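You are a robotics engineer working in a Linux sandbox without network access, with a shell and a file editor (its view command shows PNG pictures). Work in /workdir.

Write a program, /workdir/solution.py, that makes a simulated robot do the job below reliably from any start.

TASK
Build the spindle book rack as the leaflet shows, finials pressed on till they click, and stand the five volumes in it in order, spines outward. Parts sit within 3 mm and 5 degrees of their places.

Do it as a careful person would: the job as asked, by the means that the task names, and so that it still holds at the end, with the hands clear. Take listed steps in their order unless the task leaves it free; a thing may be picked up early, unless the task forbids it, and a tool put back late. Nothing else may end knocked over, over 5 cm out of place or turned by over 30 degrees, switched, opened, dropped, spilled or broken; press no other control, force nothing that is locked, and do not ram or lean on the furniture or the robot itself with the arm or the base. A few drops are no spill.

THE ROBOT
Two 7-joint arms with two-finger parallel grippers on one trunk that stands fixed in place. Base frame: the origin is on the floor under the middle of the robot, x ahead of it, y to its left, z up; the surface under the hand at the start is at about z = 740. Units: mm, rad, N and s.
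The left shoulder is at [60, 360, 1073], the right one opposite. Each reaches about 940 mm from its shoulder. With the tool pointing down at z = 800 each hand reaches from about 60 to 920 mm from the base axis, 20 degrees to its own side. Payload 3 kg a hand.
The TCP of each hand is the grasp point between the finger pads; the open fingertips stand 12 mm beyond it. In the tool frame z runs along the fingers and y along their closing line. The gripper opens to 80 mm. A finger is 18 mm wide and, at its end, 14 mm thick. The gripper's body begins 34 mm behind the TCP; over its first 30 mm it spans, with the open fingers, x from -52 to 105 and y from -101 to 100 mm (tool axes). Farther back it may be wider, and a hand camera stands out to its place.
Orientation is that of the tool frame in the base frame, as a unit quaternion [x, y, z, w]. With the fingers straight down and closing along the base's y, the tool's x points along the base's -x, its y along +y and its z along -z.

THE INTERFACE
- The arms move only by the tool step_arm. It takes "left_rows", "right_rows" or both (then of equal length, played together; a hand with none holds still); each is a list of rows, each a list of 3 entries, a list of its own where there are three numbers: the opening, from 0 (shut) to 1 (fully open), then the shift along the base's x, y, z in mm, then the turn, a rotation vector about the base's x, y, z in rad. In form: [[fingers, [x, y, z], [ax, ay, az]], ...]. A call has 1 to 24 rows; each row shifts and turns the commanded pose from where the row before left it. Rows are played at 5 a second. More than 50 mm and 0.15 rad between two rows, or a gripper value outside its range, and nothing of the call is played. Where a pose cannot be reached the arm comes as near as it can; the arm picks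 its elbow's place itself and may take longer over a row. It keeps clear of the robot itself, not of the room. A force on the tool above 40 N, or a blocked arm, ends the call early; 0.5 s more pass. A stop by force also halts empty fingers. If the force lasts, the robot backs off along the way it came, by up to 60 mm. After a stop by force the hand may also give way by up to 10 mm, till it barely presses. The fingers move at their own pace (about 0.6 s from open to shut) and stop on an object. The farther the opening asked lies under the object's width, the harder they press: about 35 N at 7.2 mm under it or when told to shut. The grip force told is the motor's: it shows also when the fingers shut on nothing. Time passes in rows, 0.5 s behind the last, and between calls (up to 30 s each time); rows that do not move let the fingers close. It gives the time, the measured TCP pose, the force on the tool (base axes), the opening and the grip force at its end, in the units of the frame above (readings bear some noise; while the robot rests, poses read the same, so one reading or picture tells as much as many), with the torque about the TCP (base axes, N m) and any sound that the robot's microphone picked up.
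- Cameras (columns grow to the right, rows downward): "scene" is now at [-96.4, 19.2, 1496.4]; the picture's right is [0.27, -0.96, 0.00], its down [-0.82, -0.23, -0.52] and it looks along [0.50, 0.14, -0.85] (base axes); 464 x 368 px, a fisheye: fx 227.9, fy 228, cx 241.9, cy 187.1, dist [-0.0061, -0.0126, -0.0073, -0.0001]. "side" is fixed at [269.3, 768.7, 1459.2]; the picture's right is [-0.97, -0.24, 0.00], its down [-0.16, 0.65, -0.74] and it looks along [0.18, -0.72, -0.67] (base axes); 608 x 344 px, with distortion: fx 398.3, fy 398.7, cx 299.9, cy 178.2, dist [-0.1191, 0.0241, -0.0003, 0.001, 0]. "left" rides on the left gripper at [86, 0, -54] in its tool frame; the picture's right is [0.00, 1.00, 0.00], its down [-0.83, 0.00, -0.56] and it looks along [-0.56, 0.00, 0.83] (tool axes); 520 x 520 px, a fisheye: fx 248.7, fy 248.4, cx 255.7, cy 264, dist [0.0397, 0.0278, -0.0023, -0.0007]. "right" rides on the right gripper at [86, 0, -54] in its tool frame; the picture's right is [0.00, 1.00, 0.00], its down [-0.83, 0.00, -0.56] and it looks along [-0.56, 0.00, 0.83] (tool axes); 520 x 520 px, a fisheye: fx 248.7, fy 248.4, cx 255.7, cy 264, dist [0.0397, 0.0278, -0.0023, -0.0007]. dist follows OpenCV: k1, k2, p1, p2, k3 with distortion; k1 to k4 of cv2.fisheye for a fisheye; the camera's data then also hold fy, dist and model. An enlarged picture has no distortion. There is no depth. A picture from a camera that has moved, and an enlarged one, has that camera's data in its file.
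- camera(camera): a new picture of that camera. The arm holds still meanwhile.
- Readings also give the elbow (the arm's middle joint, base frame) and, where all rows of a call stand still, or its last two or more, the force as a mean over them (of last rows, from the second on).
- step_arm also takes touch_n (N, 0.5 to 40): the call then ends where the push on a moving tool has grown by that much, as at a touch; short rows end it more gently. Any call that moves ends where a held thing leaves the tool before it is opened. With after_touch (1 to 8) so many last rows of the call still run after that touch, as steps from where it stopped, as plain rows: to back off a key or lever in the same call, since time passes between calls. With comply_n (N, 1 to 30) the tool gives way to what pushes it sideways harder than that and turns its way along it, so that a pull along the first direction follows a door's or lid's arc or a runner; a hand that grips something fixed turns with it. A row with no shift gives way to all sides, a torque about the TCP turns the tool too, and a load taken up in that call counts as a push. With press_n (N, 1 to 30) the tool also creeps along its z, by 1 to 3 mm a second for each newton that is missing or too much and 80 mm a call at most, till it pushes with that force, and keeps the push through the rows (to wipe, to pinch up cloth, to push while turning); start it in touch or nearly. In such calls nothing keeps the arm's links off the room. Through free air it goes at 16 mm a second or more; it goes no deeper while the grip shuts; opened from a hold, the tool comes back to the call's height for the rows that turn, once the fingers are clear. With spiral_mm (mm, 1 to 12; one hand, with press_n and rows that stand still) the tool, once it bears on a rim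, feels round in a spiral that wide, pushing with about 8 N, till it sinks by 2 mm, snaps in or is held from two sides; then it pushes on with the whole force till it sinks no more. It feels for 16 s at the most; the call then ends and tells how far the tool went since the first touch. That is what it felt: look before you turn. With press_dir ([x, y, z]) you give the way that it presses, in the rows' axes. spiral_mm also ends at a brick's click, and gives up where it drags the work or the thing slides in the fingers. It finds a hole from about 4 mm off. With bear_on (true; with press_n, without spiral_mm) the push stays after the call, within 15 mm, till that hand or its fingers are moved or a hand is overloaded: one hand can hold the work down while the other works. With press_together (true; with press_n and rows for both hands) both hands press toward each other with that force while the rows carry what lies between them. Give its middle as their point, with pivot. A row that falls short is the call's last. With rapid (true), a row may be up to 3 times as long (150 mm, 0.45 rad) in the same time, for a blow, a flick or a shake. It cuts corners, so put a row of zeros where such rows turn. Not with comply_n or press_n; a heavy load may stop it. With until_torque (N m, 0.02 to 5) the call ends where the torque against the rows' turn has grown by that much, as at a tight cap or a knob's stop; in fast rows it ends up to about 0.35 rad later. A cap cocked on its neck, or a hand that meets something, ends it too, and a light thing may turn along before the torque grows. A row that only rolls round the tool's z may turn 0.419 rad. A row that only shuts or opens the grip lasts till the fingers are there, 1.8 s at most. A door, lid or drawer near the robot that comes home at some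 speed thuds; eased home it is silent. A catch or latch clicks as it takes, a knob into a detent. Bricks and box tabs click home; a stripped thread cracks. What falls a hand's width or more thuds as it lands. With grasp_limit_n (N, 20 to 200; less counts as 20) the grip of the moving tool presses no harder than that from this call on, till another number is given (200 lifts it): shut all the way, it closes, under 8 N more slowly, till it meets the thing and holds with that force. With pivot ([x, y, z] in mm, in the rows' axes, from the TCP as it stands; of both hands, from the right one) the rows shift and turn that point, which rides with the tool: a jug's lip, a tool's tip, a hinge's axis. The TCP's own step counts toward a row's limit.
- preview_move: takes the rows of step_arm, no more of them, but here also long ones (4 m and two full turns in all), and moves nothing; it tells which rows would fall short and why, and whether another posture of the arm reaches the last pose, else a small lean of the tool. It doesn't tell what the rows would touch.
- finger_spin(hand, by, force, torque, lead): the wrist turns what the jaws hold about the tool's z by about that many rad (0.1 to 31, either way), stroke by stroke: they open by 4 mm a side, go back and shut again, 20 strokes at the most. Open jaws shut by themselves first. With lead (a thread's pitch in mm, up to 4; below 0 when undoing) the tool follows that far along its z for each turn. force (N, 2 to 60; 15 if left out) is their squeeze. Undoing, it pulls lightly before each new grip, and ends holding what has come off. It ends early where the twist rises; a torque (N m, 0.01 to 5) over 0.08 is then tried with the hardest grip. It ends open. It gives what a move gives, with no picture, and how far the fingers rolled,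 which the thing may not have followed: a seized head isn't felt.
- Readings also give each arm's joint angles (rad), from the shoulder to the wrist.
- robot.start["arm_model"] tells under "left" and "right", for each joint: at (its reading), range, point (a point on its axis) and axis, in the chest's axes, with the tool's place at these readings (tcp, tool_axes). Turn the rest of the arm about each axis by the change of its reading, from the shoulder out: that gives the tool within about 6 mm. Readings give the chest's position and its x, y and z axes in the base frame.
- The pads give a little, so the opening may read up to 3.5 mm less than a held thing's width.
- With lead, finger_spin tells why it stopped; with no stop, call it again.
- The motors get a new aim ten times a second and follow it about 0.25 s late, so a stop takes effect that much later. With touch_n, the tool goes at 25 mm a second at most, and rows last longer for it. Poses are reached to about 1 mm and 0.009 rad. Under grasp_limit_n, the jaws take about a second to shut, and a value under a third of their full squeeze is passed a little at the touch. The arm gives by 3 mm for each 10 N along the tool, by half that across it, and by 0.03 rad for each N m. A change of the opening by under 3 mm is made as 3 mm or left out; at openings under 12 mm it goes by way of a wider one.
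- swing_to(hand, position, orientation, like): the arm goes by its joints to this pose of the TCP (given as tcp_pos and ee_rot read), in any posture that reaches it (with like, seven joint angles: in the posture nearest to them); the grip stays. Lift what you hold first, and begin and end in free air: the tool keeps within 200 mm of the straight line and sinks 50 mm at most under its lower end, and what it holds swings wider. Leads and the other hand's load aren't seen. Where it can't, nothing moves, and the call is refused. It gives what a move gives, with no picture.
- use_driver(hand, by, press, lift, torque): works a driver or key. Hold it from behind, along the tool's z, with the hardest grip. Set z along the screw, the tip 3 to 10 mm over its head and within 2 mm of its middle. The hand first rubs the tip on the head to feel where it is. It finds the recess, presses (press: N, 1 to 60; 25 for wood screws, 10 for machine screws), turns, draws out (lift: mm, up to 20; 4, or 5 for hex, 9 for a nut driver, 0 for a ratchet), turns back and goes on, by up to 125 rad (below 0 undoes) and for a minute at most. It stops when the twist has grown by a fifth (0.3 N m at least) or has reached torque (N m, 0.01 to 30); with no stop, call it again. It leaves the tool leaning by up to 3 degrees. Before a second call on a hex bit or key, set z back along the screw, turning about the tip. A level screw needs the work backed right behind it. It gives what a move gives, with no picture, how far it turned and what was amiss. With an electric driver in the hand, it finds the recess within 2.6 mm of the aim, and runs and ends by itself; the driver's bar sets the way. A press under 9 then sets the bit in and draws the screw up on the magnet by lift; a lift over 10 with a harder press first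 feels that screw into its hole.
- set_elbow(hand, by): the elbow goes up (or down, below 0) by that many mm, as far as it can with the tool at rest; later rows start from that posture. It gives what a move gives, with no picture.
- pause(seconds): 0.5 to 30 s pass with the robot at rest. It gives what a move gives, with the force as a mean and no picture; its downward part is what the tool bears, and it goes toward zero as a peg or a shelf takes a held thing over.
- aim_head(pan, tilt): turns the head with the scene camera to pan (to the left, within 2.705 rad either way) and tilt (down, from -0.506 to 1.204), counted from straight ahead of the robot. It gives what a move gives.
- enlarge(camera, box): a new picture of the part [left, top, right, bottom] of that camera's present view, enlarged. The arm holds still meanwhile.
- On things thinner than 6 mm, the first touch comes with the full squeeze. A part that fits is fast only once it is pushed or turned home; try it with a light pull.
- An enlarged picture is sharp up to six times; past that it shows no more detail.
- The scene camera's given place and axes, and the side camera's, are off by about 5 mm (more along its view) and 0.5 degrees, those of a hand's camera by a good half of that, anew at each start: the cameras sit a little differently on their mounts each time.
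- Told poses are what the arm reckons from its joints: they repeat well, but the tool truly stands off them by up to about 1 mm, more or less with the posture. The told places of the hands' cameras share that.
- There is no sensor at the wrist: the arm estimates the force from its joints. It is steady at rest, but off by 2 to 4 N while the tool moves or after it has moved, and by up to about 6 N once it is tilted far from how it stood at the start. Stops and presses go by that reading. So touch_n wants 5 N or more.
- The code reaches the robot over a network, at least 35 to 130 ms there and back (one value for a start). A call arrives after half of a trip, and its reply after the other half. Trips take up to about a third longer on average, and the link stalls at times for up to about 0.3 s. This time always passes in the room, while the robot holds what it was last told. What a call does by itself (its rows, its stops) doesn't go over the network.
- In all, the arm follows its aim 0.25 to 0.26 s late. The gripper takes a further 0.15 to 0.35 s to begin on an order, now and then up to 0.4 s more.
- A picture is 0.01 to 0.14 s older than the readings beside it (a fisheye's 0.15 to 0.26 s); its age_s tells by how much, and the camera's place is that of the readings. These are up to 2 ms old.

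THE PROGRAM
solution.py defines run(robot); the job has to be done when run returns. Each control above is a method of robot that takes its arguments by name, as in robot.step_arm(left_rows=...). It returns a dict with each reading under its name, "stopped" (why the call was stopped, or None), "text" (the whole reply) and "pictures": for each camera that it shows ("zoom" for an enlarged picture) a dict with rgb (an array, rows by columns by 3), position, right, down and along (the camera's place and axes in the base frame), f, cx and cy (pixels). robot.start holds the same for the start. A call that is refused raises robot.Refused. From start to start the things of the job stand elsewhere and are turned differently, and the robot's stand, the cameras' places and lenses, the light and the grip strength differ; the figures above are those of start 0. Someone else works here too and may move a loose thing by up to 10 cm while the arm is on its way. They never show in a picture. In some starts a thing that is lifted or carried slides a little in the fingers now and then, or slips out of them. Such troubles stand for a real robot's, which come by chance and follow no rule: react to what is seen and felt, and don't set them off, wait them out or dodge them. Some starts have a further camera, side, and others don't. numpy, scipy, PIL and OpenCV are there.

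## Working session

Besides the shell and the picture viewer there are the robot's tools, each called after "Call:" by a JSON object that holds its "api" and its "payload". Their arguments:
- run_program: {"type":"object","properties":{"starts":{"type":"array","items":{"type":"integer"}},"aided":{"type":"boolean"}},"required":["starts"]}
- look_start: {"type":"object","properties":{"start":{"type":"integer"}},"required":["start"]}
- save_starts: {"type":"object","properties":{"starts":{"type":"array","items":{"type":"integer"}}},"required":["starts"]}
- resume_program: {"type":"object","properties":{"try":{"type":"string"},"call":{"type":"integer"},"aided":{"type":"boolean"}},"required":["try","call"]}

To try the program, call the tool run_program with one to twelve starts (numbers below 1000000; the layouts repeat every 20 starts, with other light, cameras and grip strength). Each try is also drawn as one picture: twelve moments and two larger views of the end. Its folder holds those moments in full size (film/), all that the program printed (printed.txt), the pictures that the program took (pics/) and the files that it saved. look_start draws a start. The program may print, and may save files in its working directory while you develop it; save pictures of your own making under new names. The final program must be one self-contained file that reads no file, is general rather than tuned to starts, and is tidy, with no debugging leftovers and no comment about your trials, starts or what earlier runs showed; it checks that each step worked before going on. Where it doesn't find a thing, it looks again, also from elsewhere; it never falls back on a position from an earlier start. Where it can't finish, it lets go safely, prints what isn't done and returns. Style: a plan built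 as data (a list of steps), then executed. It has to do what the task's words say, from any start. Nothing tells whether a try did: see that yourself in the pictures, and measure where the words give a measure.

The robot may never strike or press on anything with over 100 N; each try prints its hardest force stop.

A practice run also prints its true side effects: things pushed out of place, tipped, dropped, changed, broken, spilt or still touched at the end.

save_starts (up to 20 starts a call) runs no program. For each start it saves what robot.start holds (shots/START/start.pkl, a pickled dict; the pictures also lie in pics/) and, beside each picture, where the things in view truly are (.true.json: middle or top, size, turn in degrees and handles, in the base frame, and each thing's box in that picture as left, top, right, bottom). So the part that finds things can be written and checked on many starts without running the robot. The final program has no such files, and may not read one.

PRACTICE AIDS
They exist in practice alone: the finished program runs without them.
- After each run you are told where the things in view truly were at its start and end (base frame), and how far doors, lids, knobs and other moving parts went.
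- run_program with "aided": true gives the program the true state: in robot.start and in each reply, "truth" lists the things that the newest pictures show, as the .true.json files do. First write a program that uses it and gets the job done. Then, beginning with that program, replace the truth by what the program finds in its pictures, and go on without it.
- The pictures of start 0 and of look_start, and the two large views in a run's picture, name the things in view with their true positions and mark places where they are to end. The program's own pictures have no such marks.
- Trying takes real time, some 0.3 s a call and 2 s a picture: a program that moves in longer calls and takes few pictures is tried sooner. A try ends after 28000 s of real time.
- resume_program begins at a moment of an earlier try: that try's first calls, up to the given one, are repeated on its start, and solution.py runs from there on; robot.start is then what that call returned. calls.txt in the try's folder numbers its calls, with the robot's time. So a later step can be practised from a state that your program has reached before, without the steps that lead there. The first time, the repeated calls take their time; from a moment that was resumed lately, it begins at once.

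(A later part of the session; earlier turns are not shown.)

View /workdir/tmp/o.png

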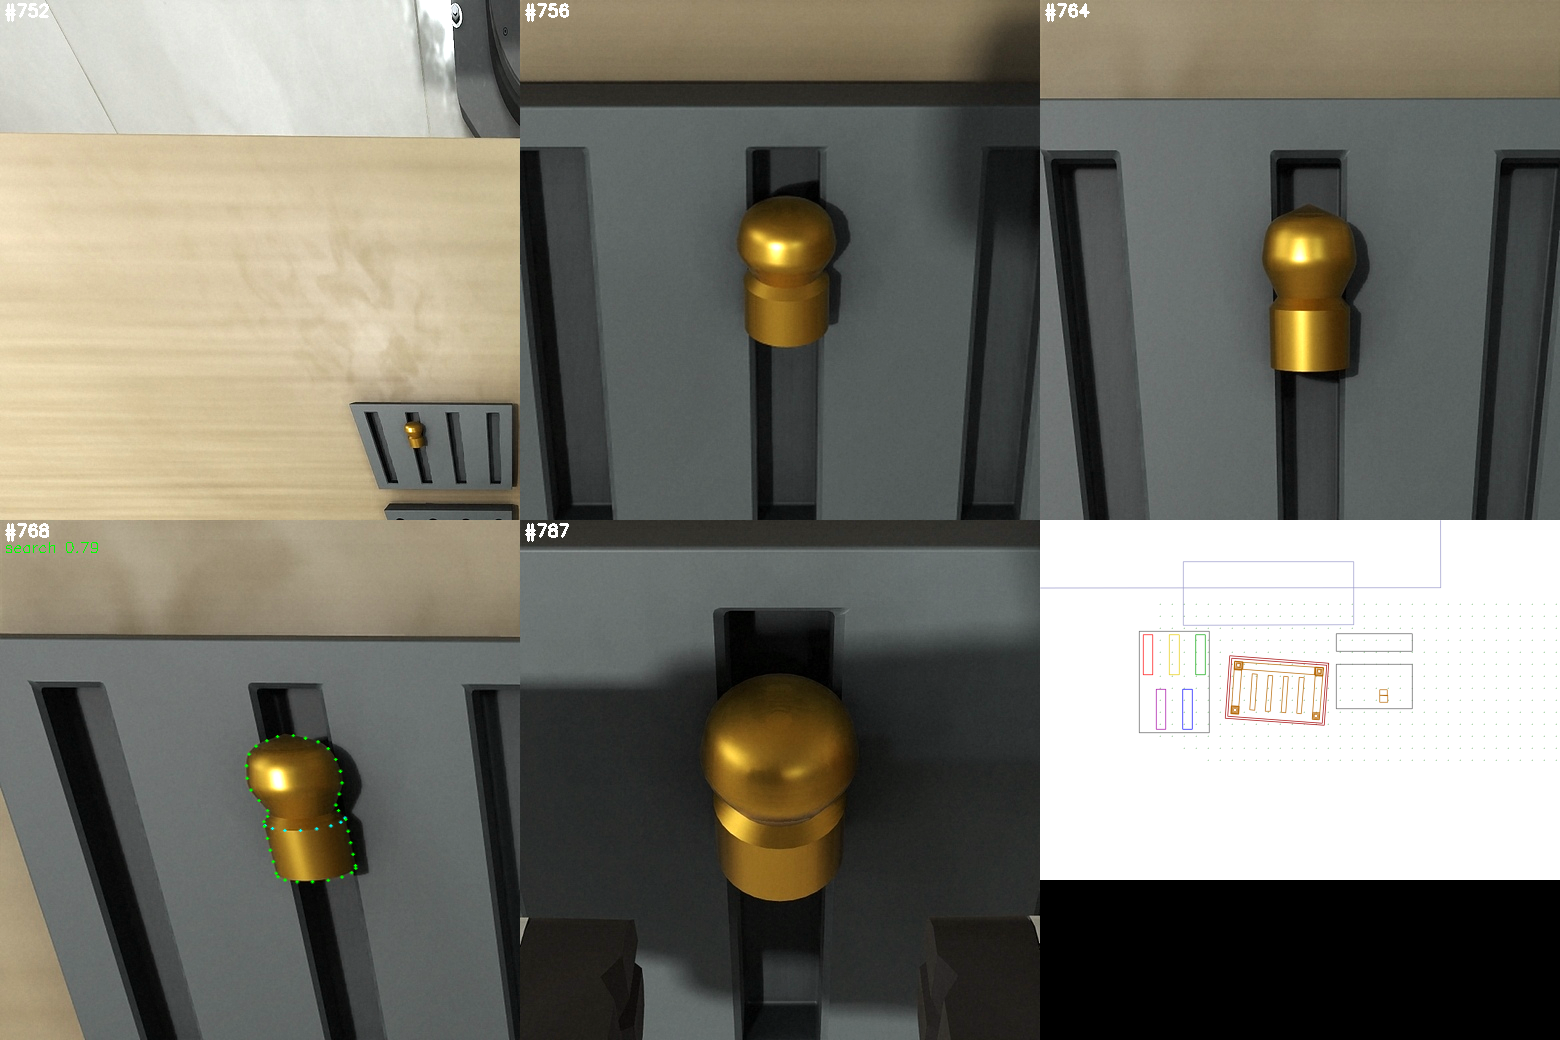

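```bash
cd /workdir; wc -l dev/src/*.py; cat dev/src/25_parts.py
```

```text
   163 dev/src/10_geometry.py
   139 dev/src/20_shapes.py
   237 dev/src/25_parts.py
    56 dev/src/30_view.py
   122 dev/src/32_fit.py
    57 dev/src/34_scan.py
   111 dev/src/40_arm.py
   173 dev/src/45_hand.py
   139 dev/src/50_world.py
   212 dev/src/52_survey.py
   362 dev/src/55_plan.py
   629 dev/src/60_job.py
    23 dev/src/70_run.py
  2423 total
# ---------------------------------------------------------------- the parts
# A part's frame has its origin in the middle of its foot, z up, and x across the way it is gripped (along it for a
# rail). The base's x runs to the right and its y to the back, seen from its label.

TABLE = 740.0
POSTS = [(-101.5, 56), (101.5, 56), (-101.5, -56), (101.5, -56)]
SLOTS = [(u, -8) for u in (-58.8, -19.6, 19.6, 58.8)]
COVERS = {"red": (0, 1, -0.1), "blue": (0, -0.6, -0.8), "yellow": (0, 0.3, 0.95), "green": (0, -0.9, 0.4),
          "purple": (0, 0.35, -0.95)}

BASE = Shape(
    Boxes.spanning((-124, 124, -78, 78, 0, 15), (-118.5, 118.5, -72.5, 72.5, 15, 32.5)),
    prism(oblong(118.5, 72.6), 15.5, 34, MAHOGANY, 9)
    + [e for post in POSTS for e in patch(circle(6.1, *post), 33.2, DARK)]
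    + [e for slot in SLOTS for e in patch(oblong(6.45, 45.4, *slot), 33.2, DARK)])

SPINDLE = Shape.lathed(
    Boxes.spanning((-6, 6, -6, 6, 0, 14), (-9, 9, -9, 9, 14, 72), (-4, 4, -4, 4, 72, 96)),
    ([(0, 4.9), (1.2, 5.9), (14, 5.9)], (0.5, 0, 1)),
    ([(14, 8.7), (20, 8.9), (24.5, 6.8), (36, 8.4), (56, 6.9), (62, 8.8), (71.8, 8.8)], MAHOGANY),
    ([(71.8, 3.9), (94, 3.9), (96, 2.8)], (0.3, 0.7, 1.5)))

FINIAL = Shape.lathed(
    Boxes.spanning((-9, 9, -9, 9, 0, 13), (-10, 10, -10, 10, 13, 29.5)),
    ([(0, 9), (11.3, 9), (13.3, 7.05), (17.3, 9.3), (18.1, 9.7), (19.1, 10), (20.1, 10.1), (21.8, 10), (23, 9.7),
      (24, 9.4), (25, 8.9), (25.9, 8.3), (26.7, 7.3), (27.4, 5.9), (28.2, 3.2), (29.4, 0.1)], BRASS))
BALL = shift(z=20.1)  # where the finial is widest
ON_ITS_SIDE = shift(-14.6, 0, 9) @ turn(Y, 87)
PIN = Shape.lathed(Boxes(), ([(0.5, 3.9), (8, 3.9), (10, 2.8)], (0, 0.7, 1.5)))  # as far as it stands over the rails


def divider_shape():
    angles = np.radians(np.linspace(0, 90, 5))
    corner = np.c_[np.cos(angles), np.sin(angles)] * 18 + (26.8, 57.8)
    outline = np.r_[[(-44.8, 0.2), (44.8, 0.2)], corner, corner[::-1] * (-1, 1)]
    shape = Shape(Boxes.spanning((-45, 45, 0, 76, -6, 6)), prism(outline, -5.9, 5.9, (0.3, 2, 0), 9, 8),
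                  cores=Boxes.spanning((-43, 43, 2, 62, -4.5, 4.5), (-32, 32, 2, 74, -4.5, 4.5)))
    return shape.at(frame(rotation=np.array([Y, Z, X]).T))


def rail_shape(hole, laps):
    """A rail with a hole that far to either side. laps gives, for each halved end, the heights that it spans."""
    low, high = (side * (hole - 9 if side in laps else hole + 9.1) for side in (-1, 1))
    edges = prism(oblong((high - low) / 2, 9.1, (high + low) / 2), 0, 14, BEECH)
    spans = [(low, high, -9, 9, 0, 14)]
    for side, (foot, top) in laps.items():
        edges = [e for e in edges if side * e[0, 0] < hole - 9.1 or not foot <= e[0, 2] <= top]
        edges += [e for e in prism(oblong(9.1, 9.1, side * hole), foot, top, BEECH, 6) if side * e[0, 0] > hole - 9]
        spans.append((side * (hole - 12), side * (hole + 9), -9, 9, foot, top))
    for side in (-1, 1):
        edges += patch(circle(4.3, side * hole, 0, 12), laps.get(side, (0, 14))[1] - 0.3, DARK)
    return Shape(Boxes.spanning(*spans), edges, cores=Boxes.spanning(*spans).grown(-1.5))


def book_shape(cover):
    """A volume. Its few edges that run across are set closer, as they alone tell how far back it stands."""
    coarse, fine = (prism(oblong(11.8, 50), 0, 142, np.multiply(cover, 1.5) + (-0.3, 0, 0), step)
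                    + patch(oblong(9.95, 47.7, 0, 0.6), 139, BRIGHT, 0.7 * step) for step in (12, 2.2))
    edges = [e for e in coarse if abs(e[1, 0]) < 0.5]
    edges += [e for e in fine if abs(e[1, 0]) > 0.5 and abs(e[0, 0]) < 9.5 and e[0, 1] < 49.9 and e[0, 2] < 141]
    return Shape(Boxes.spanning((-12, 12, -50, 50, 0, 142)), edges, cores=Boxes.spanning((-10, 10, -48, 48, 2, 136)))


def holder_shape(half_x, half_y, height):
    return Shape(Boxes.spanning((-half_x, half_x, -half_y, half_y, 0, height)),
                 prism(oblong(half_x, half_y), 0, height, SLATE, 12))


def pad_shape(side):
    """The dark pad of a finger, in the tool's frame with the jaws shut."""
    edges = [edge((9, side * y, 10.2), Y, Z, X, Z, DARK) for y in np.linspace(1.5, 8.5, 5)]
    edges += [edge((9, side * 9.5, z), Z, side * Y, X, X, DARK) for z in np.linspace(-3, 9, 7)]
    edges += [edge((-9, side * y, -4.65), Y, -Z, -Z, -X, DARK) for y in np.linspace(1, 6, 4)]
    return Shape(Boxes(), edges)


DIVIDER, BOOK = divider_shape(), book_shape((0, 0, 0))
LONG_RAIL, SHORT_RAIL = rail_shape(101.5, {-1: (0, 7), 1: (0, 7)}), rail_shape(56, {1: (7, 14)})
PADS = {side: pad_shape(side) for side in (-1, 1)}

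# The leaflet's frame lies in the middle of its foot, with x to the back. It leans, it is known by its drawing of the
# rack from above, and it stands before a wall.
LEAFLET = Shape(
    Boxes.spanning((-213, 213, 0, 312, -100, 0)),
    patch(oblong(54.6, 33.7, 100.3, 48.4), 0, DARK)
    + [e for k in range(-2, 3) for e in patch(oblong(4.3, 20.3, 100.3 + 17.3 * k, 45.2), 0, BRIGHT, 10)],
).at(turn(Y, 11) @ frame(rotation=np.array([-Y, Z, -X]).T))
WALL = Shape(Boxes.spanning((0, 600, -430, 1500, 0, 1500)),
             [edge((0, y, 0), Y, -X, Z, Z, (0, -1, -2)) for y in np.linspace(-370, -250, 25)]).at(shift(97.5))


@dataclass(eq=False)
class Grip:
    """A way to hold a part: the tool's pose in the part's frame, and the width between the jaws."""
    pose: np.ndarray
    width: float
    cost: float = 0.0  # how much worse than the best way it is
    play: float = 9.0  # how much wider than the part the jaws stand to take it


@dataclass(eq=False)
class Kind:
    """What is known of one kind of part. Heights count from its seat in the rack."""
    shape: Shape
    period: float  # the turn about z after which it looks the same
    grips: list
    mouth: float  # the height at which it begins to enter
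    releases: tuple  # heights at which it may be let go
    leans: tuple  # how it may lie after a fall, in degrees about y
    stages: list  # poses on the table, each with the grips that bring it there; each leads on to the one before it
    rolls: tuple = (0,)  # how else it may lie, in degrees about x

    def __post_init__(self):
        self.rest, grips = self.stages[0]
        self.stages[0] = self.rest, self.grips + grips

    def turns(self):
        return np.array([turn(Z, yaw) for yaw in np.arange(0, 360, self.period)])

    def guises(self):
        """The turns after which it fills about the same room: a rail's onto its other faces, and end for end."""
        middle = shift(*self.shape.boxes.middle())
        turns = itertools.product(range(0, 360, 90), np.arange(0, self.period, 180)) if any(self.rolls) else [(0, 0)]
        return [middle @ turn(X, roll) @ turn(Z, yaw) @ inverse(middle) for roll, yaw in turns]


def top_grips(width, height, yaws, tilts, offsets=(0,), cost=0.0):
    """Grips from above; a tilted hand holds higher, as one corner of its fingers reaches lower."""
    return [Grip(pointing((offset, 0, height + abs(tilt) / 15), yaw, tilt), width,
                 cost + abs(tilt) / 10 + abs(offset) / 25)
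            for yaw in yaws for tilt in tilts for offset in offsets]


def at_ends(grips, offset):
    """These grips on a board, moved toward either of its ends."""
    return [Grip(shift(y=y) @ grip.pose, grip.width, grip.cost + 3) for grip in grips for y in (-offset, offset)]


def snug(grips):
    """These grips as a last resort: higher up, and with the jaws hardly wider than the part."""
    return [Grip(grip.pose @ shift(z=-5), grip.width, grip.cost + 10, 3.5) for grip in grips]


def low_grips(rest, width, spots, yaws, tilts, cost=0.0):
    """Grips on a part in this rest, at spots of the table, the fingertips just off it. The first tilt is best."""
    return [Grip(inverse(rest) @ pointing((*spot[:2], 14.5 + min(abs(tilt) / 12, 2)), yaw, tilt), width,
                 cost + abs(tilt - tilts[0]) / 15) for spot in spots for yaw in yaws for tilt in tilts]


def finial_grips(tilts):
    """Grips on a lying finial from all sides: on its ball, keeping off the collar, or from its ball to its foot."""
    grips, centre = [], where(ON_ITS_SIDE @ BALL)
    for skew in np.linspace(-45, 45, 13):
        along = turn(Z, skew)[:3, 0]
        grips += low_grips(ON_ITS_SIDE, 20, [centre + along * abs(skew) / 9], (skew, skew + 180), tilts, abs(skew) / 10)
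        ball, foot = centre + 9.7 * along, where(ON_ITS_SIDE) - 9 * np.sign(skew) * Y
        grips += low_grips(ON_ITS_SIDE, round((ball - foot) @ along), [(ball + foot) / 2], (skew - 90, skew + 90),
                           tilts, 4)
    return grips


TILTS = (0, -15, -30, 15)
UPRIGHT = np.eye(4)
FLAT_DIVIDER, DIVIDER_ON_EDGE = shift(-38, 0, 6) @ turn(Y, 90), shift(0, 38, 45) @ turn(X, 90)
LYING_SPINDLE = shift(-48, 0, 8.9) @ turn(Y, 90)
KINDS = {
    "divider": Kind(
        DIVIDER, 180, top_grips(12, 65, [90], TILTS) + top_grips(12, 70, [90], TILTS, cost=1), 16, (1, 5),
        (0, 16, 35, 55, 74, 90),
        [(UPRIGHT, at_ends(top_grips(12, 67, [90], TILTS), 24) + snug(top_grips(12, 70, [90], TILTS))
          + [Grip(pointing((0, np.sign(tilt) * 29, 60), 90, tilt), 12, 4) for tilt in (45, -45)]),
         (DIVIDER_ON_EDGE, low_grips(FLAT_DIVIDER, 76, [(0, 0)], (90, -90), (48, 54, 42, -35))),
         (FLAT_DIVIDER, low_grips(FLAT_DIVIDER, 76, [(0, 0), (0, 20), (0, -20)], (90, -90), (0, -20, 20))
          + snug(low_grips(FLAT_DIVIDER, 76, [(0, 0), (0, 20), (0, -20)], (90, -90), (0, -20, 20))))]),
    "spindle": Kind(
        SPINDLE, 15, top_grips(8, 87, [0], TILTS) + top_grips(8, 94, [0], TILTS, cost=1), 14, (1, 4, 7),
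        (0, 22, 42, 60, 76, 90, 105, 122, 140),
        [(UPRIGHT, low_grips(LYING_SPINDLE, 17.6, [(21, 0)], [0], (48, 54, 42), 3)
          + low_grips(LYING_SPINDLE, 17.6, [(21, 0)], [180], [-35], 4)),
         (LYING_SPINDLE, low_grips(LYING_SPINDLE, 17.6, [(-31, 0), (19, 0)], (0, 180), (0, -20, -35, 20, 35, 50)))]),
    "long rail": Kind(
        LONG_RAIL, 180, top_grips(18, 14.5, [0], (0, -15, 15), (0, -30, 30)), 24, (1, 6, 12), (0, 8, 16, 26),
        [(UPRIGHT, top_grips(18, 14.5, [0], (0, -25, 25), (-55, 55, -80, 80)))], (0, 90)),
    "short rail": Kind(
        SHORT_RAIL, 360, top_grips(18, 14.5, [0, 180], (0, -15, 15), (0, -20, 20)), 24, (1, 6, 11), (0, 10, 22, 36),
        [(UPRIGHT, top_grips(18, 14.5, [0, 180], (0, -25, 25), (-38, 38, -54, 54)))], (0, 90)),
    "finial": Kind(
        FINIAL, 15, low_grips(ON_ITS_SIDE, 20, [where(ON_ITS_SIDE @ BALL)], [0], (48, 54, 42)), 10, (0,), (87, 0),
        [(ON_ITS_SIDE, finial_grips((0, -15, -25, -35, 22)))]),
    **{colour + " volume": Kind(
        book_shape(cover), 360, top_grips(24, 136, [90, -90], TILTS) + top_grips(24, 141, [90, -90], TILTS, cost=1.5),
        60, (1,), (0, 12, -12, 25, -25), [(UPRIGHT, at_ends(top_grips(24, 137, [90, -90], TILTS), 38))])
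       for colour, cover in COVERS.items()},
}

# Each holder with what it holds, and where.
HOLDERS = {
    "divider": (holder_shape(94.7, 55.7, 13.5), DIVIDER, [shift(x, 0, 6) for x in (-72, -24, 24, 72)]),
    "spindle": (holder_shape(95, 21.7, 17.5), SPINDLE, [shift(x, 0, 8) for x in (-75, -25, 25, 75)]),
    "volume": (holder_shape(87.8, 126.9, 15), BOOK,
               [shift(x, y, 6) for x, y in ((-66, 68), (0, 68), (66, 68), (-33, -68), (33, -68))]),
}


@dataclass(eq=False)
class Seat:
    """A place in the rack, in the base's frame, and the kind of part that belongs there."""
    name: str
    part: str
    pose: np.ndarray

    def holds(self, error):
        """Whether a part sits right that is seen to be off its place by this error. None can sit too low, a finial on
        its pin cannot be off to a side, and a volume in its bay hardly can."""
        if error is None:
            return False
        middle = KINDS[self.part].shape.boxes.middle()
        x, y, z = apply(error, middle) - middle
        if self.part == "finial":
            return np.hypot(x, y) < 7 and z < 2.8
        if "volume" in self.part:
            x, y = 0.6 * x, 1.15 * y
        return length((x, y, max(z, 0))) < 2.8 and angle(error, np.eye(4)) < 4.5


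CORNERS = ["back left", "back right", "front left", "front right"]
DIVIDER_SEATS = [Seat(f"divider {k + 1}", "divider", shift(*slot, 18)) for k, slot in enumerate(SLOTS)]
SPINDLE_SEATS = [Seat(f"{corner} spindle", "spindle", shift(*post, 20)) for corner, post in zip(CORNERS, POSTS)]
RAIL_SEATS = [Seat("back rail", "long rail", shift(0, 56, 92)),
              Seat("left rail", "short rail", flat(-101.5, 0, 92, 90)),
              Seat("right rail", "short rail", flat(101.5, 0, 92, 90))]
FINIAL_SEATS = [Seat(f"{corner} finial", "finial", shift(*post, 106)) for corner, post in zip(CORNERS, POSTS)]
VOLUME_SEATS = [Seat(f"volume {k + 1}", colour + " volume", shift(39.2 * (k - 2), -7.6, 34))
                for k, colour in enumerate(COVERS)]
SEATS = DIVIDER_SEATS + SPINDLE_SEATS + RAIL_SEATS + FINIAL_SEATS + VOLUME_SEATS
```

```bash
cd /workdir; cat dev/src/55_plan.py
```

```text
# ---------------------------------------------------------------- planning

LEAVE_PLAY = 6.0  # how much wider than a part the jaws stand to leave it
LOOK_RISE = 40.0
HOOK_PLAY = 3.0
ROLL_HOLD = 5.0  # how far a fingertip reaches over a rail's edge to roll it
CLEAR_HEIGHTS = (TABLE + 155, TABLE + 200)  # over the rack, and over the books in it


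@dataclass
class Way:
    """One way to take a part or to leave it, with the tool's pose for that."""
    cost: float
    hand: Hand = None
    grip: Grip = None
    tool: np.ndarray = None
    target: np.ndarray = None
    release: float = 0.0


NO_WAY = Way(np.inf)


def cheapest(ways):
    return min(ways, key=lambda way: way.cost, default=NO_WAY)


def above(tools, height):
    """Tool poses that far back along the way they come in: from above, and square to the closing line."""
    raised = np.array(tools)
    raised[..., :3, 3] += height * unit(Z - raised[..., 2:3, 1] * raised[..., :3, 1])
    return raised


def rate(hand, tools, opening, obstacles):
    """How awkward each of these tool poses is when it is reached from above; infinite if it cannot be."""
    shape, tools = tools.shape[:-2], tools.reshape(-1, 4, 4)
    body, obstacles = PALM + fingers(opening), obstacles + hand.other_arm
    roll = np.abs(tools[:, 2, 1])
    costs = np.where((body.lowest(tools) > TABLE - 1) & (roll < 0.55), 0.0, np.inf)
    for pose, cost in hand.setbacks:
        turned = np.degrees(length(tools[:, :3, :3] - pose[:3, :3]).max(1))
        apart = np.maximum(turned, length(tools[:, :2, 3] - pose[:2, 3]))
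        costs += np.where(apart < 10, cost, np.where(apart < 35, min(cost, 6) / 2, 0))
    for lift in (0, 15, 30, 45, 65, 90):
        open_ = np.isfinite(costs)
        gaps = body.gaps(above(tools[open_], lift), obstacles, 12.0)
        costs[open_] = np.maximum(costs[open_], np.where(gaps > hand.clearance, (12 - gaps) ** 2 / 20, np.inf))
    for lift in (0, 140):
        open_ = np.isfinite(costs)
        if open_.any():
            angles, spare = hand.kinematics.solve(shift(z=lift) @ tools[open_])
            gaps = hand.kinematics.link_gaps(angles, obstacles)
            strain = (20 * np.maximum(0.55 - spare, 0) ** 2 + 0.1 * (angles[:, 4] ** 2 + angles[:, 6] ** 2)
                      + np.maximum(35 - gaps, 0) / 20)
            costs[open_] += np.where((spare > 0.1) & (gaps > 8), strain, np.inf)
    return (costs + 10 * roll + length(tools[:, :2, 3] - hand.kinematics.shoulder[:2]) / 400).reshape(shape)


def rate_grips(hand, grips, places, obstacles, play=None):
    """The tool's pose for each grip on a part at each of the places, and how awkward it is."""
    tools = np.array([places @ grip.pose for grip in grips])
    openings = np.array([min(grip.width + (play or grip.play), 80) for grip in grips])
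    costs = np.zeros(tools.shape[:-2])
    for opening in set(openings):
        costs[openings == opening] = rate(hand, tools[openings == opening], opening, obstacles)
    return tools, costs


def ways_to_take(world, hand, thing, poses=None, grips=None):
    """For each grip, the best way to take the thing where it is; or, for each of other poses, those ways."""
    kind, grips = thing.kind, grips or thing.kind.grips
    places = np.array([thing.pose] if poses is None else poses)
    turns = np.eye(4)[None] if kind.shape.turned and places[0, 2, 2] < 0.7 else kind.turns()
    tools, costs = rate_grips(hand, grips, places[:, None] @ turns, world.obstacles(thing))
    ways = [[Way(cost.min() + grip.cost, hand, grip, tool[cost.argmin()], place @ turns[cost.argmin()])
             for grip, cost, tool in zip(grips, costs[:, k], tools[:, k])] for k, place in enumerate(places)]
    return ways[0] if poses is None else ways


def ways_to_seat(world, hand, seat, thing=None, grips=None):
    """For each grip, the best way to let a part down into its seat."""
    kind, grips = KINDS[seat.part], grips or KINDS[seat.part].grips
    targets = world.rack @ seat.pose @ kind.turns()
    lifts = np.array([shift(z=release) for release in kind.releases])
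    yielding = map(world.seated, VOLUME_SEATS if seat in VOLUME_SEATS else ())
    tools, costs = rate_grips(hand, grips, lifts[:, None] @ targets, world.obstacles(thing, *yielding), LEAVE_PLAY)
    costs += 0.15 * np.array(kind.releases)[:, None]
    best = [np.unravel_index(cost.argmin(), cost.shape) for cost in costs]
    return [Way(cost[i, j], hand, grip, tool[i, j], targets[j], kind.releases[i])
            for grip, cost, tool, (i, j) in zip(grips, costs, tools, best)]


def fingertips(tilt):
    """The tool's pose with the lowest edge of its fingertips level with the origin."""
    return pointing((0, 0, 9 * abs(np.sin(np.radians(tilt)))), 0, tilt) @ shift(z=-12)


def way_to_touch(hands, tools, opening, touched, obstacles, motions=()):
    """The best of these tool poses at which only the fingers touch some boxes; they are then to make these motions."""
    tools = np.array(tools)
    leans = np.degrees(np.arccos(np.clip(-tools[:, 2, 2], -1, 1)))
    awkward = np.where(PALM.gaps(tools, touched) > 3, leans / 5, np.inf)
    paths, ways = np.array([tools, *(motion @ tools for motion in motions)]), []
    for hand in hands:
        costs = rate(hand, paths, opening, obstacles).max(0) + awkward
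        ways.append(Way(costs.min(), hand, Grip(np.eye(4), opening), tools[costs.argmin()]))
    return cheapest(ways)


def way_to_press(world, hands, thing):
    """The best way to set the shut fingers on the top of a thing; on a short rail, toward its lap."""
    top = [*apply(thing.pose, 28 * X * (thing.kind.shape is SHORT_RAIL))[:2], thing.boxes.corners()[:, 2].max()]
    tools = [flat(*top, yaw) @ fingertips(tilt) for yaw in range(0, 360, 15) for tilt in (0, -10, -20, -30)]
    return way_to_touch(hands, tools, 0, thing.boxes, world.obstacles(thing))


def hooks(edge, depth, play):
    """Tool poses with the fingers that deep behind an edge, whose x points away from the thing, leaning over it."""
    return [edge @ flat(play + depth * np.tan(lean) + 9 * np.cos(lean), 0, -depth, yaw)
            @ fingertips(sign * np.degrees(lean))
            for yaw, sign in ((0, -1), (180, 1)) for lean in np.radians(range(0, 51, 5))]


def prods(edge, depth, play):
    """Tool poses with the back of one shut finger that deep behind such an edge."""
    return [edge @ flat(play + 14.5, 0, -depth, yaw) @ fingertips(tilt)
            for yaw in (90, -90) for tilt in range(-30, 41, 10)]


def top_edges(thing):
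    """A frame on the middle of each upper edge of a thing, with x outward, and the edge's length."""
    axis = min(thing.pose[:3, :3].T, key=lambda axis: abs(axis[2]))
    for yaw in range(0, 360, 45 if thing.kind.shape is FINIAL else 90):
        facing = turn(Z, np.degrees(np.arctan2(axis[1], axis[0])) + yaw)
        boxes = thing.kind.shape.boxes.at(inverse(facing) @ thing.pose)
        x, y, z = boxes.corners().T
        plumb = (x.max(), boxes.middle()[1], z.max()) - np.outer(np.arange(0, np.ptp(z), 0.5), Z)
        yield facing @ shift(*plumb[np.argmax(boxes.distances(plumb - 4 * X).min(1) < 0.3)]), np.ptp(y)


def take_costs(world, hands, thing, poses):
    """How awkward it is to take the thing at each of these poses, by any grip."""
    grips = [grip for _, grips in thing.stages() for grip in grips]
    return np.min([[cheapest(ways).cost for ways in ways_to_take(world, hand, thing, poses, grips)]
                   for hand in hands], 0)


def can_take(world, hands, thing):
    return take_costs(world, hands, thing, [thing.pose])[0] < np.inf


def way_to_push(world, hands, thing):
    """How to push a thing over the table or the base, or off what else it lies on, to where it can be taken."""
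    boxes, obstacles = thing.kind.shape.boxes, world.obstacles(thing)
    tight = min(4.0, boxes.gaps(thing.pose, obstacles)[0] - 2)
    fall = np.eye(4) if world.over_rack(thing) else inverse(thing.pose) @ laid(thing.kind.shape, thing.pose)
    ways = []
    for edge, span in top_edges(thing):
        paths = np.array([[shift(*-far * (edge @ turn(Z, skew))[:3, 0]) @ thing.pose for far in range(10, 230, 10)]
                          for skew in (0, -6, 6)])
        goals = max((path[np.minimum.accumulate(boxes.gaps(path, obstacles)) > tight] for path in paths), key=len)
        goals = goals[boxes.gaps(goals @ fall, obstacles) > -1]
        good = world.bears(boxes, goals) & (take_costs(world, hands, thing, goals @ fall) < 12) if len(goals) else []
        goal = next((goal for goal, before, there in zip(goals[1:], good, good[1:]) if before and there), None)
        for depth, play, squeeze in ((10, 3, 0), (6, 1.5, 0), (3, 0, 0), (3, 0, 2.5)) if goal is not None else ():
            motions = [shift(*share * (where(goal) - where(thing.pose))) for share in (0.25, 0.5, 0.75, 1)]
            for touches, opening in ((hooks, float(np.clip(span - 40, 0, 80))), (prods, 0)):
                tools = touches(edge, depth, play)
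                way = way_to_touch(hands, tools, opening, thing.boxes, obstacles.grown(-squeeze), motions)
                way.cost, way.target = way.cost + distance(goal, thing.pose) / 20 + 30 / depth + 4 * squeeze, goal
                ways.append(way)
    return cheapest(ways)


def way_to_roll(world, hands, thing):
    """How to set a fingertip on an upper edge of a rolled rail (the target), to drag it over toward its foot."""
    obstacles, ways = world.obstacles(thing), []
    for edge, span in top_edges(thing) if thing in world.lying() else ():
        drag = shift(*20 * edge[:3, 0])
        if span > 50 and edge[:3, 0] @ thing.pose[:3, 2] < 0.5 and thing.boxes.gaps(drag, obstacles)[0] > 0:
            tools = [edge @ flat(-ROLL_HOLD - 25, 0, 0, yaw) @ fingertips(tilt)
                     for yaw in (90, -90) for tilt in (0, -10, -20, -30)]
            ways.append(way_to_touch(hands, tools, 50, thing.boxes, obstacles, [shift(z=-10) @ drag]))
            ways[-1].target = edge
    return cheapest(ways)


def far_side(rack):
    """The rack's frame, turned such that its y points away from the robot."""
    return rack if rack[0, 1] > 0 else rack @ turn(Z, 180)


def way_to_draw(world, hands, goal):
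    """The best way to set the open fingers behind the base, to draw it to goal."""
    motion = goal @ inverse(world.rack)
    for depth, play in ((13, HOOK_PLAY), (10, 2), (7, 1.5), (4, 1)):
        tools = hooks(far_side(world.rack) @ flat(0, 72.6, 34, 90), depth, play)
        way = way_to_touch(hands, tools, 80, BASE.boxes.at(world.rack), world.obstacles(BASE), [motion])
        if way.cost < np.inf:
            break
    return way


def direct_way(world, hands, thing, seat):
    """The best way to take the thing such that the same grip also seats it."""
    ways = []
    for hand in hands:
        takes = [way for way in ways_to_take(world, hand, thing) if way.cost < np.inf]
        if takes:
            for take, leave in zip(takes, ways_to_seat(world, hand, seat, thing, [way.grip for way in takes])):
                take.cost += leave.cost
                ways.append(take)
    return cheapest(ways)


def shortlist(ways_of, hands):
    """Each hand's two best ways."""
    return [way for hand in hands for way in sorted(ways_of(hand), key=lambda way: way.cost)[:2] if way.cost < np.inf]


def way_to_shift(world, later, hands, thing, rest, grips, sequels):
    """How to take the thing by one of the grips, and where to leave it in that rest, such that in the later world it
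    can be taken as one of the sequels needs."""
    kind = thing.kind
    takes = shortlist(lambda hand: ways_to_take(world, hand, thing, grips=grips), hands)
    if not takes:
        return NO_WAY, NO_WAY
    yaws = np.arange(0, kind.period if rest is UPRIGHT else 360, 15 if kind.shape is LONG_RAIL else 30)
    spots = world.spots[np.argsort(length(world.spots - where(later.rack)[:2] + (220, 0)))]
    poses = np.array([flat(*spot, TABLE, yaw) @ rest for spot in spots for yaw in yaws])
    poses = poses[world.bears(kind.shape.boxes, poses)]
    gaps = kind.shape.boxes.gaps(poses, world.obstacles(thing) + later.obstacles(thing))
    poses = np.concatenate([poses[gaps > 38], poses[(gaps > 12) & (gaps <= 38)]])
    for first in range(0, len(poses), 120):
        some = poses[first:first + 120]
        onward = np.min([[ways[0].cost + way.cost for ways in ways_to_take(later, way.hand, thing, some, [way.grip])]
                         for way in sequels], 0)
        pairs = [(take.cost + leave.cost + cost, take, leave) for take in takes
                 for (leave,), cost in zip(ways_to_take(world, take.hand, thing, some, [take.grip]), onward)]
        cost, take, leave = min(pairs, key=lambda pair: pair[0])
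        if cost < np.inf:
            return take, leave
    return NO_WAY, NO_WAY


def detour(world, later, hands, thing, seat):
    """How to take the thing now and where to leave it, so that in the later world it can be taken and seated;
    or else how to get it a stage nearer to that."""
    sequels = shortlist(lambda hand: ways_to_seat(later, hand, seat, thing), hands)
    for rest, grips in thing.kind.stages if sequels else ():
        take, leave = way_to_shift(world, later, hands, thing, rest, grips, sequels)
        if take.cost < np.inf:
            return take, leave
        sequels = [Way(grip.cost, hand, grip) for hand in hands for grip in grips]
    return NO_WAY, NO_WAY


def way_to_lay(world, hands, thing):
    """How to take a rolled rail, and where to leave it on the same face, with room to both sides of it."""
    (rest, grips), = thing.stages()
    sequels = [Way(0.0, hand, Grip(grips[0].pose, 70)) for hand in hands]
    return way_to_shift(world, world, hands, thing, rest, grips, sequels)


def blockers(world, hands, thing):
    """The parts that have to come out of the rack again for a thing in it to be taken, or else to be pushed clear;
    the last fitted comes first."""
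    def frees(out, push):
        opened = copy.copy(world)
        opened.things = [other for other in world.things if other not in out]
        return way_to_push(opened, hands, thing).cost < np.inf if push else can_take(opened, hands, thing)

    seats = DIVIDER_SEATS if any(map(world.seated, FINIAL_SEATS)) else SEATS
    out = [world.seated(seat) for seat in seats if world.seated(seat)]
    for push in (False, True):
        if "volume" in thing.part or frees([], push):
            break
        if frees(out, push):
            for part in list(out):
                under = [other for other in out[:out.index(part)] if other.part not in ("divider", part.part)]
                if not under and frees([other for other in out if other is not part], push):
                    out.remove(part)
            return out[::-1]
    return []


def rack_path(start, goal):
    """Poses of the rack as it slides from start to goal."""
    count = int(distance(start, goal) / 5 + angle(start, goal)) + 1
    return np.array([flat(*(where(start) + share * (where(goal) - where(start))),
                          heading(start) + share * wrap(heading(goal) - heading(start)))
                     for share in np.arange(1, count + 1) / count])


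def first_seat(world, thing):
    return next(seat for seat in SEATS if seat.part == thing.part and not world.seated(seat))


def roomy_pose(world, hands):
    """A pose of the rack, near the present one, at which the hands have room at every empty seat and loose part."""
    fixed = world.holders.boxes + world.backdrop
    tight = min(5.0, BASE.boxes.gaps(world.rack, fixed)[0] - 1)
    empty = sorted((seat for seat in SEATS if not world.seated(seat)), key=lambda seat: seat.part != "long rail")
    due = min(empty, key=SEATS.index)

    def gettable(thing, pose):
        now, then = (world.before(seat, pose, thing) for seat in (due, first_seat(world, thing)))
        return (can_take(now, hands, thing) or can_take(then, hands, thing)
                or way_to_push(now, hands, thing).cost < np.inf)

    def roomy(seat, pose, limit):
        limit += 4 * (seat.part != "long rail")
        return any(cheapest(ways_to_seat(world.before(seat, pose), hand, seat)).cost < limit for hand in hands)

    far = far_side(world.rack)
    moves = {(ahead * drift, -ahead, 0, np.clip(-wrap(heading(far), 90), -1, 1) * ahead * twist)
             for ahead in range(0, 190, 10) for drift in (0, -0.2, 0.2) for twist in (0, 0.1)}
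    moves = sorted(moves, key=lambda move: np.abs(move) @ (4, 1, 0, 4))
    poses = [far @ flat(*move) @ inverse(far) @ world.rack for move in moves]
    poses = [pose for pose in poses if BASE.boxes.gaps(rack_path(world.rack, pose), fixed).min() >= tight]
    trapped = [thing for thing in world.lying() if not gettable(thing, world.rack) and gettable(thing, shift(z=-1000))]
    for freed, limit in itertools.product((trapped, []), (6.0, np.inf)):
        for pose in poses:
            if all(gettable(thing, pose) for thing in freed) and all(roomy(seat, pose, limit) for seat in empty):
                return pose
    raise Cramped("there is no room for the hands at the rack")


def routes(hand, goal, obstacles, front):
    """Ways from where the hand is to goal, as legs of poses: up, across and down, turning well short of x = front.
    The last ones slant away from the other arm on their way up."""
    between, body = hand.kinematics.between, hand.body()

    def raised(pose, height):
        return shift(z=max(0.0, height - body.lowest(pose))) @ pose

    def drawn_back(pose, back):
        return shift(min(0.0, front - back - pose[0, 3])) @ pose

    def free(legs, margins):
        poses = np.array([pose for leg in legs for pose in leg])
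        if any((body.gaps(np.array(leg), obstacles) < margin).any() for leg, margin in zip(legs, margins)):
            return False
        angles, spare = hand.kinematics.solve(poses)
        return spare.min() > 0.02 and hand.kinematics.link_gaps(angles, obstacles).min() > 0

    start = hand.pose
    tight = min(10.0, body.gaps(np.array([start, goal]), obstacles).min() - 1)
    legs = [between(start, goal, 15)]
    if distance(start, goal) < 70 and angle(start, goal) < 25 and free(legs, [tight]):
        yield legs
    for away, margin, back, height in itertools.product((0, 50), (20, 6), (-1000, 130, 200, 270), CLEAR_HEIGHTS):
        over = [raised(shift(away, away * hand.side) @ start, height), raised(goal, height)]
        stops = [over[0], drawn_back(over[0], back), drawn_back(over[1], back), over[1]]
        across = [raised(pose, height) for a, b in zip(stops, stops[1:])
                  for pose in between(a, b, 14 if hand.load else 35)]
        legs = [between(start, over[0], 25), across, between(over[1], goal, 20)]
        if free(legs, [min(tight, 0), min(margin, body.gaps(np.array(over), obstacles).min() - 1), min(tight, 0)]):
            yield legs
```

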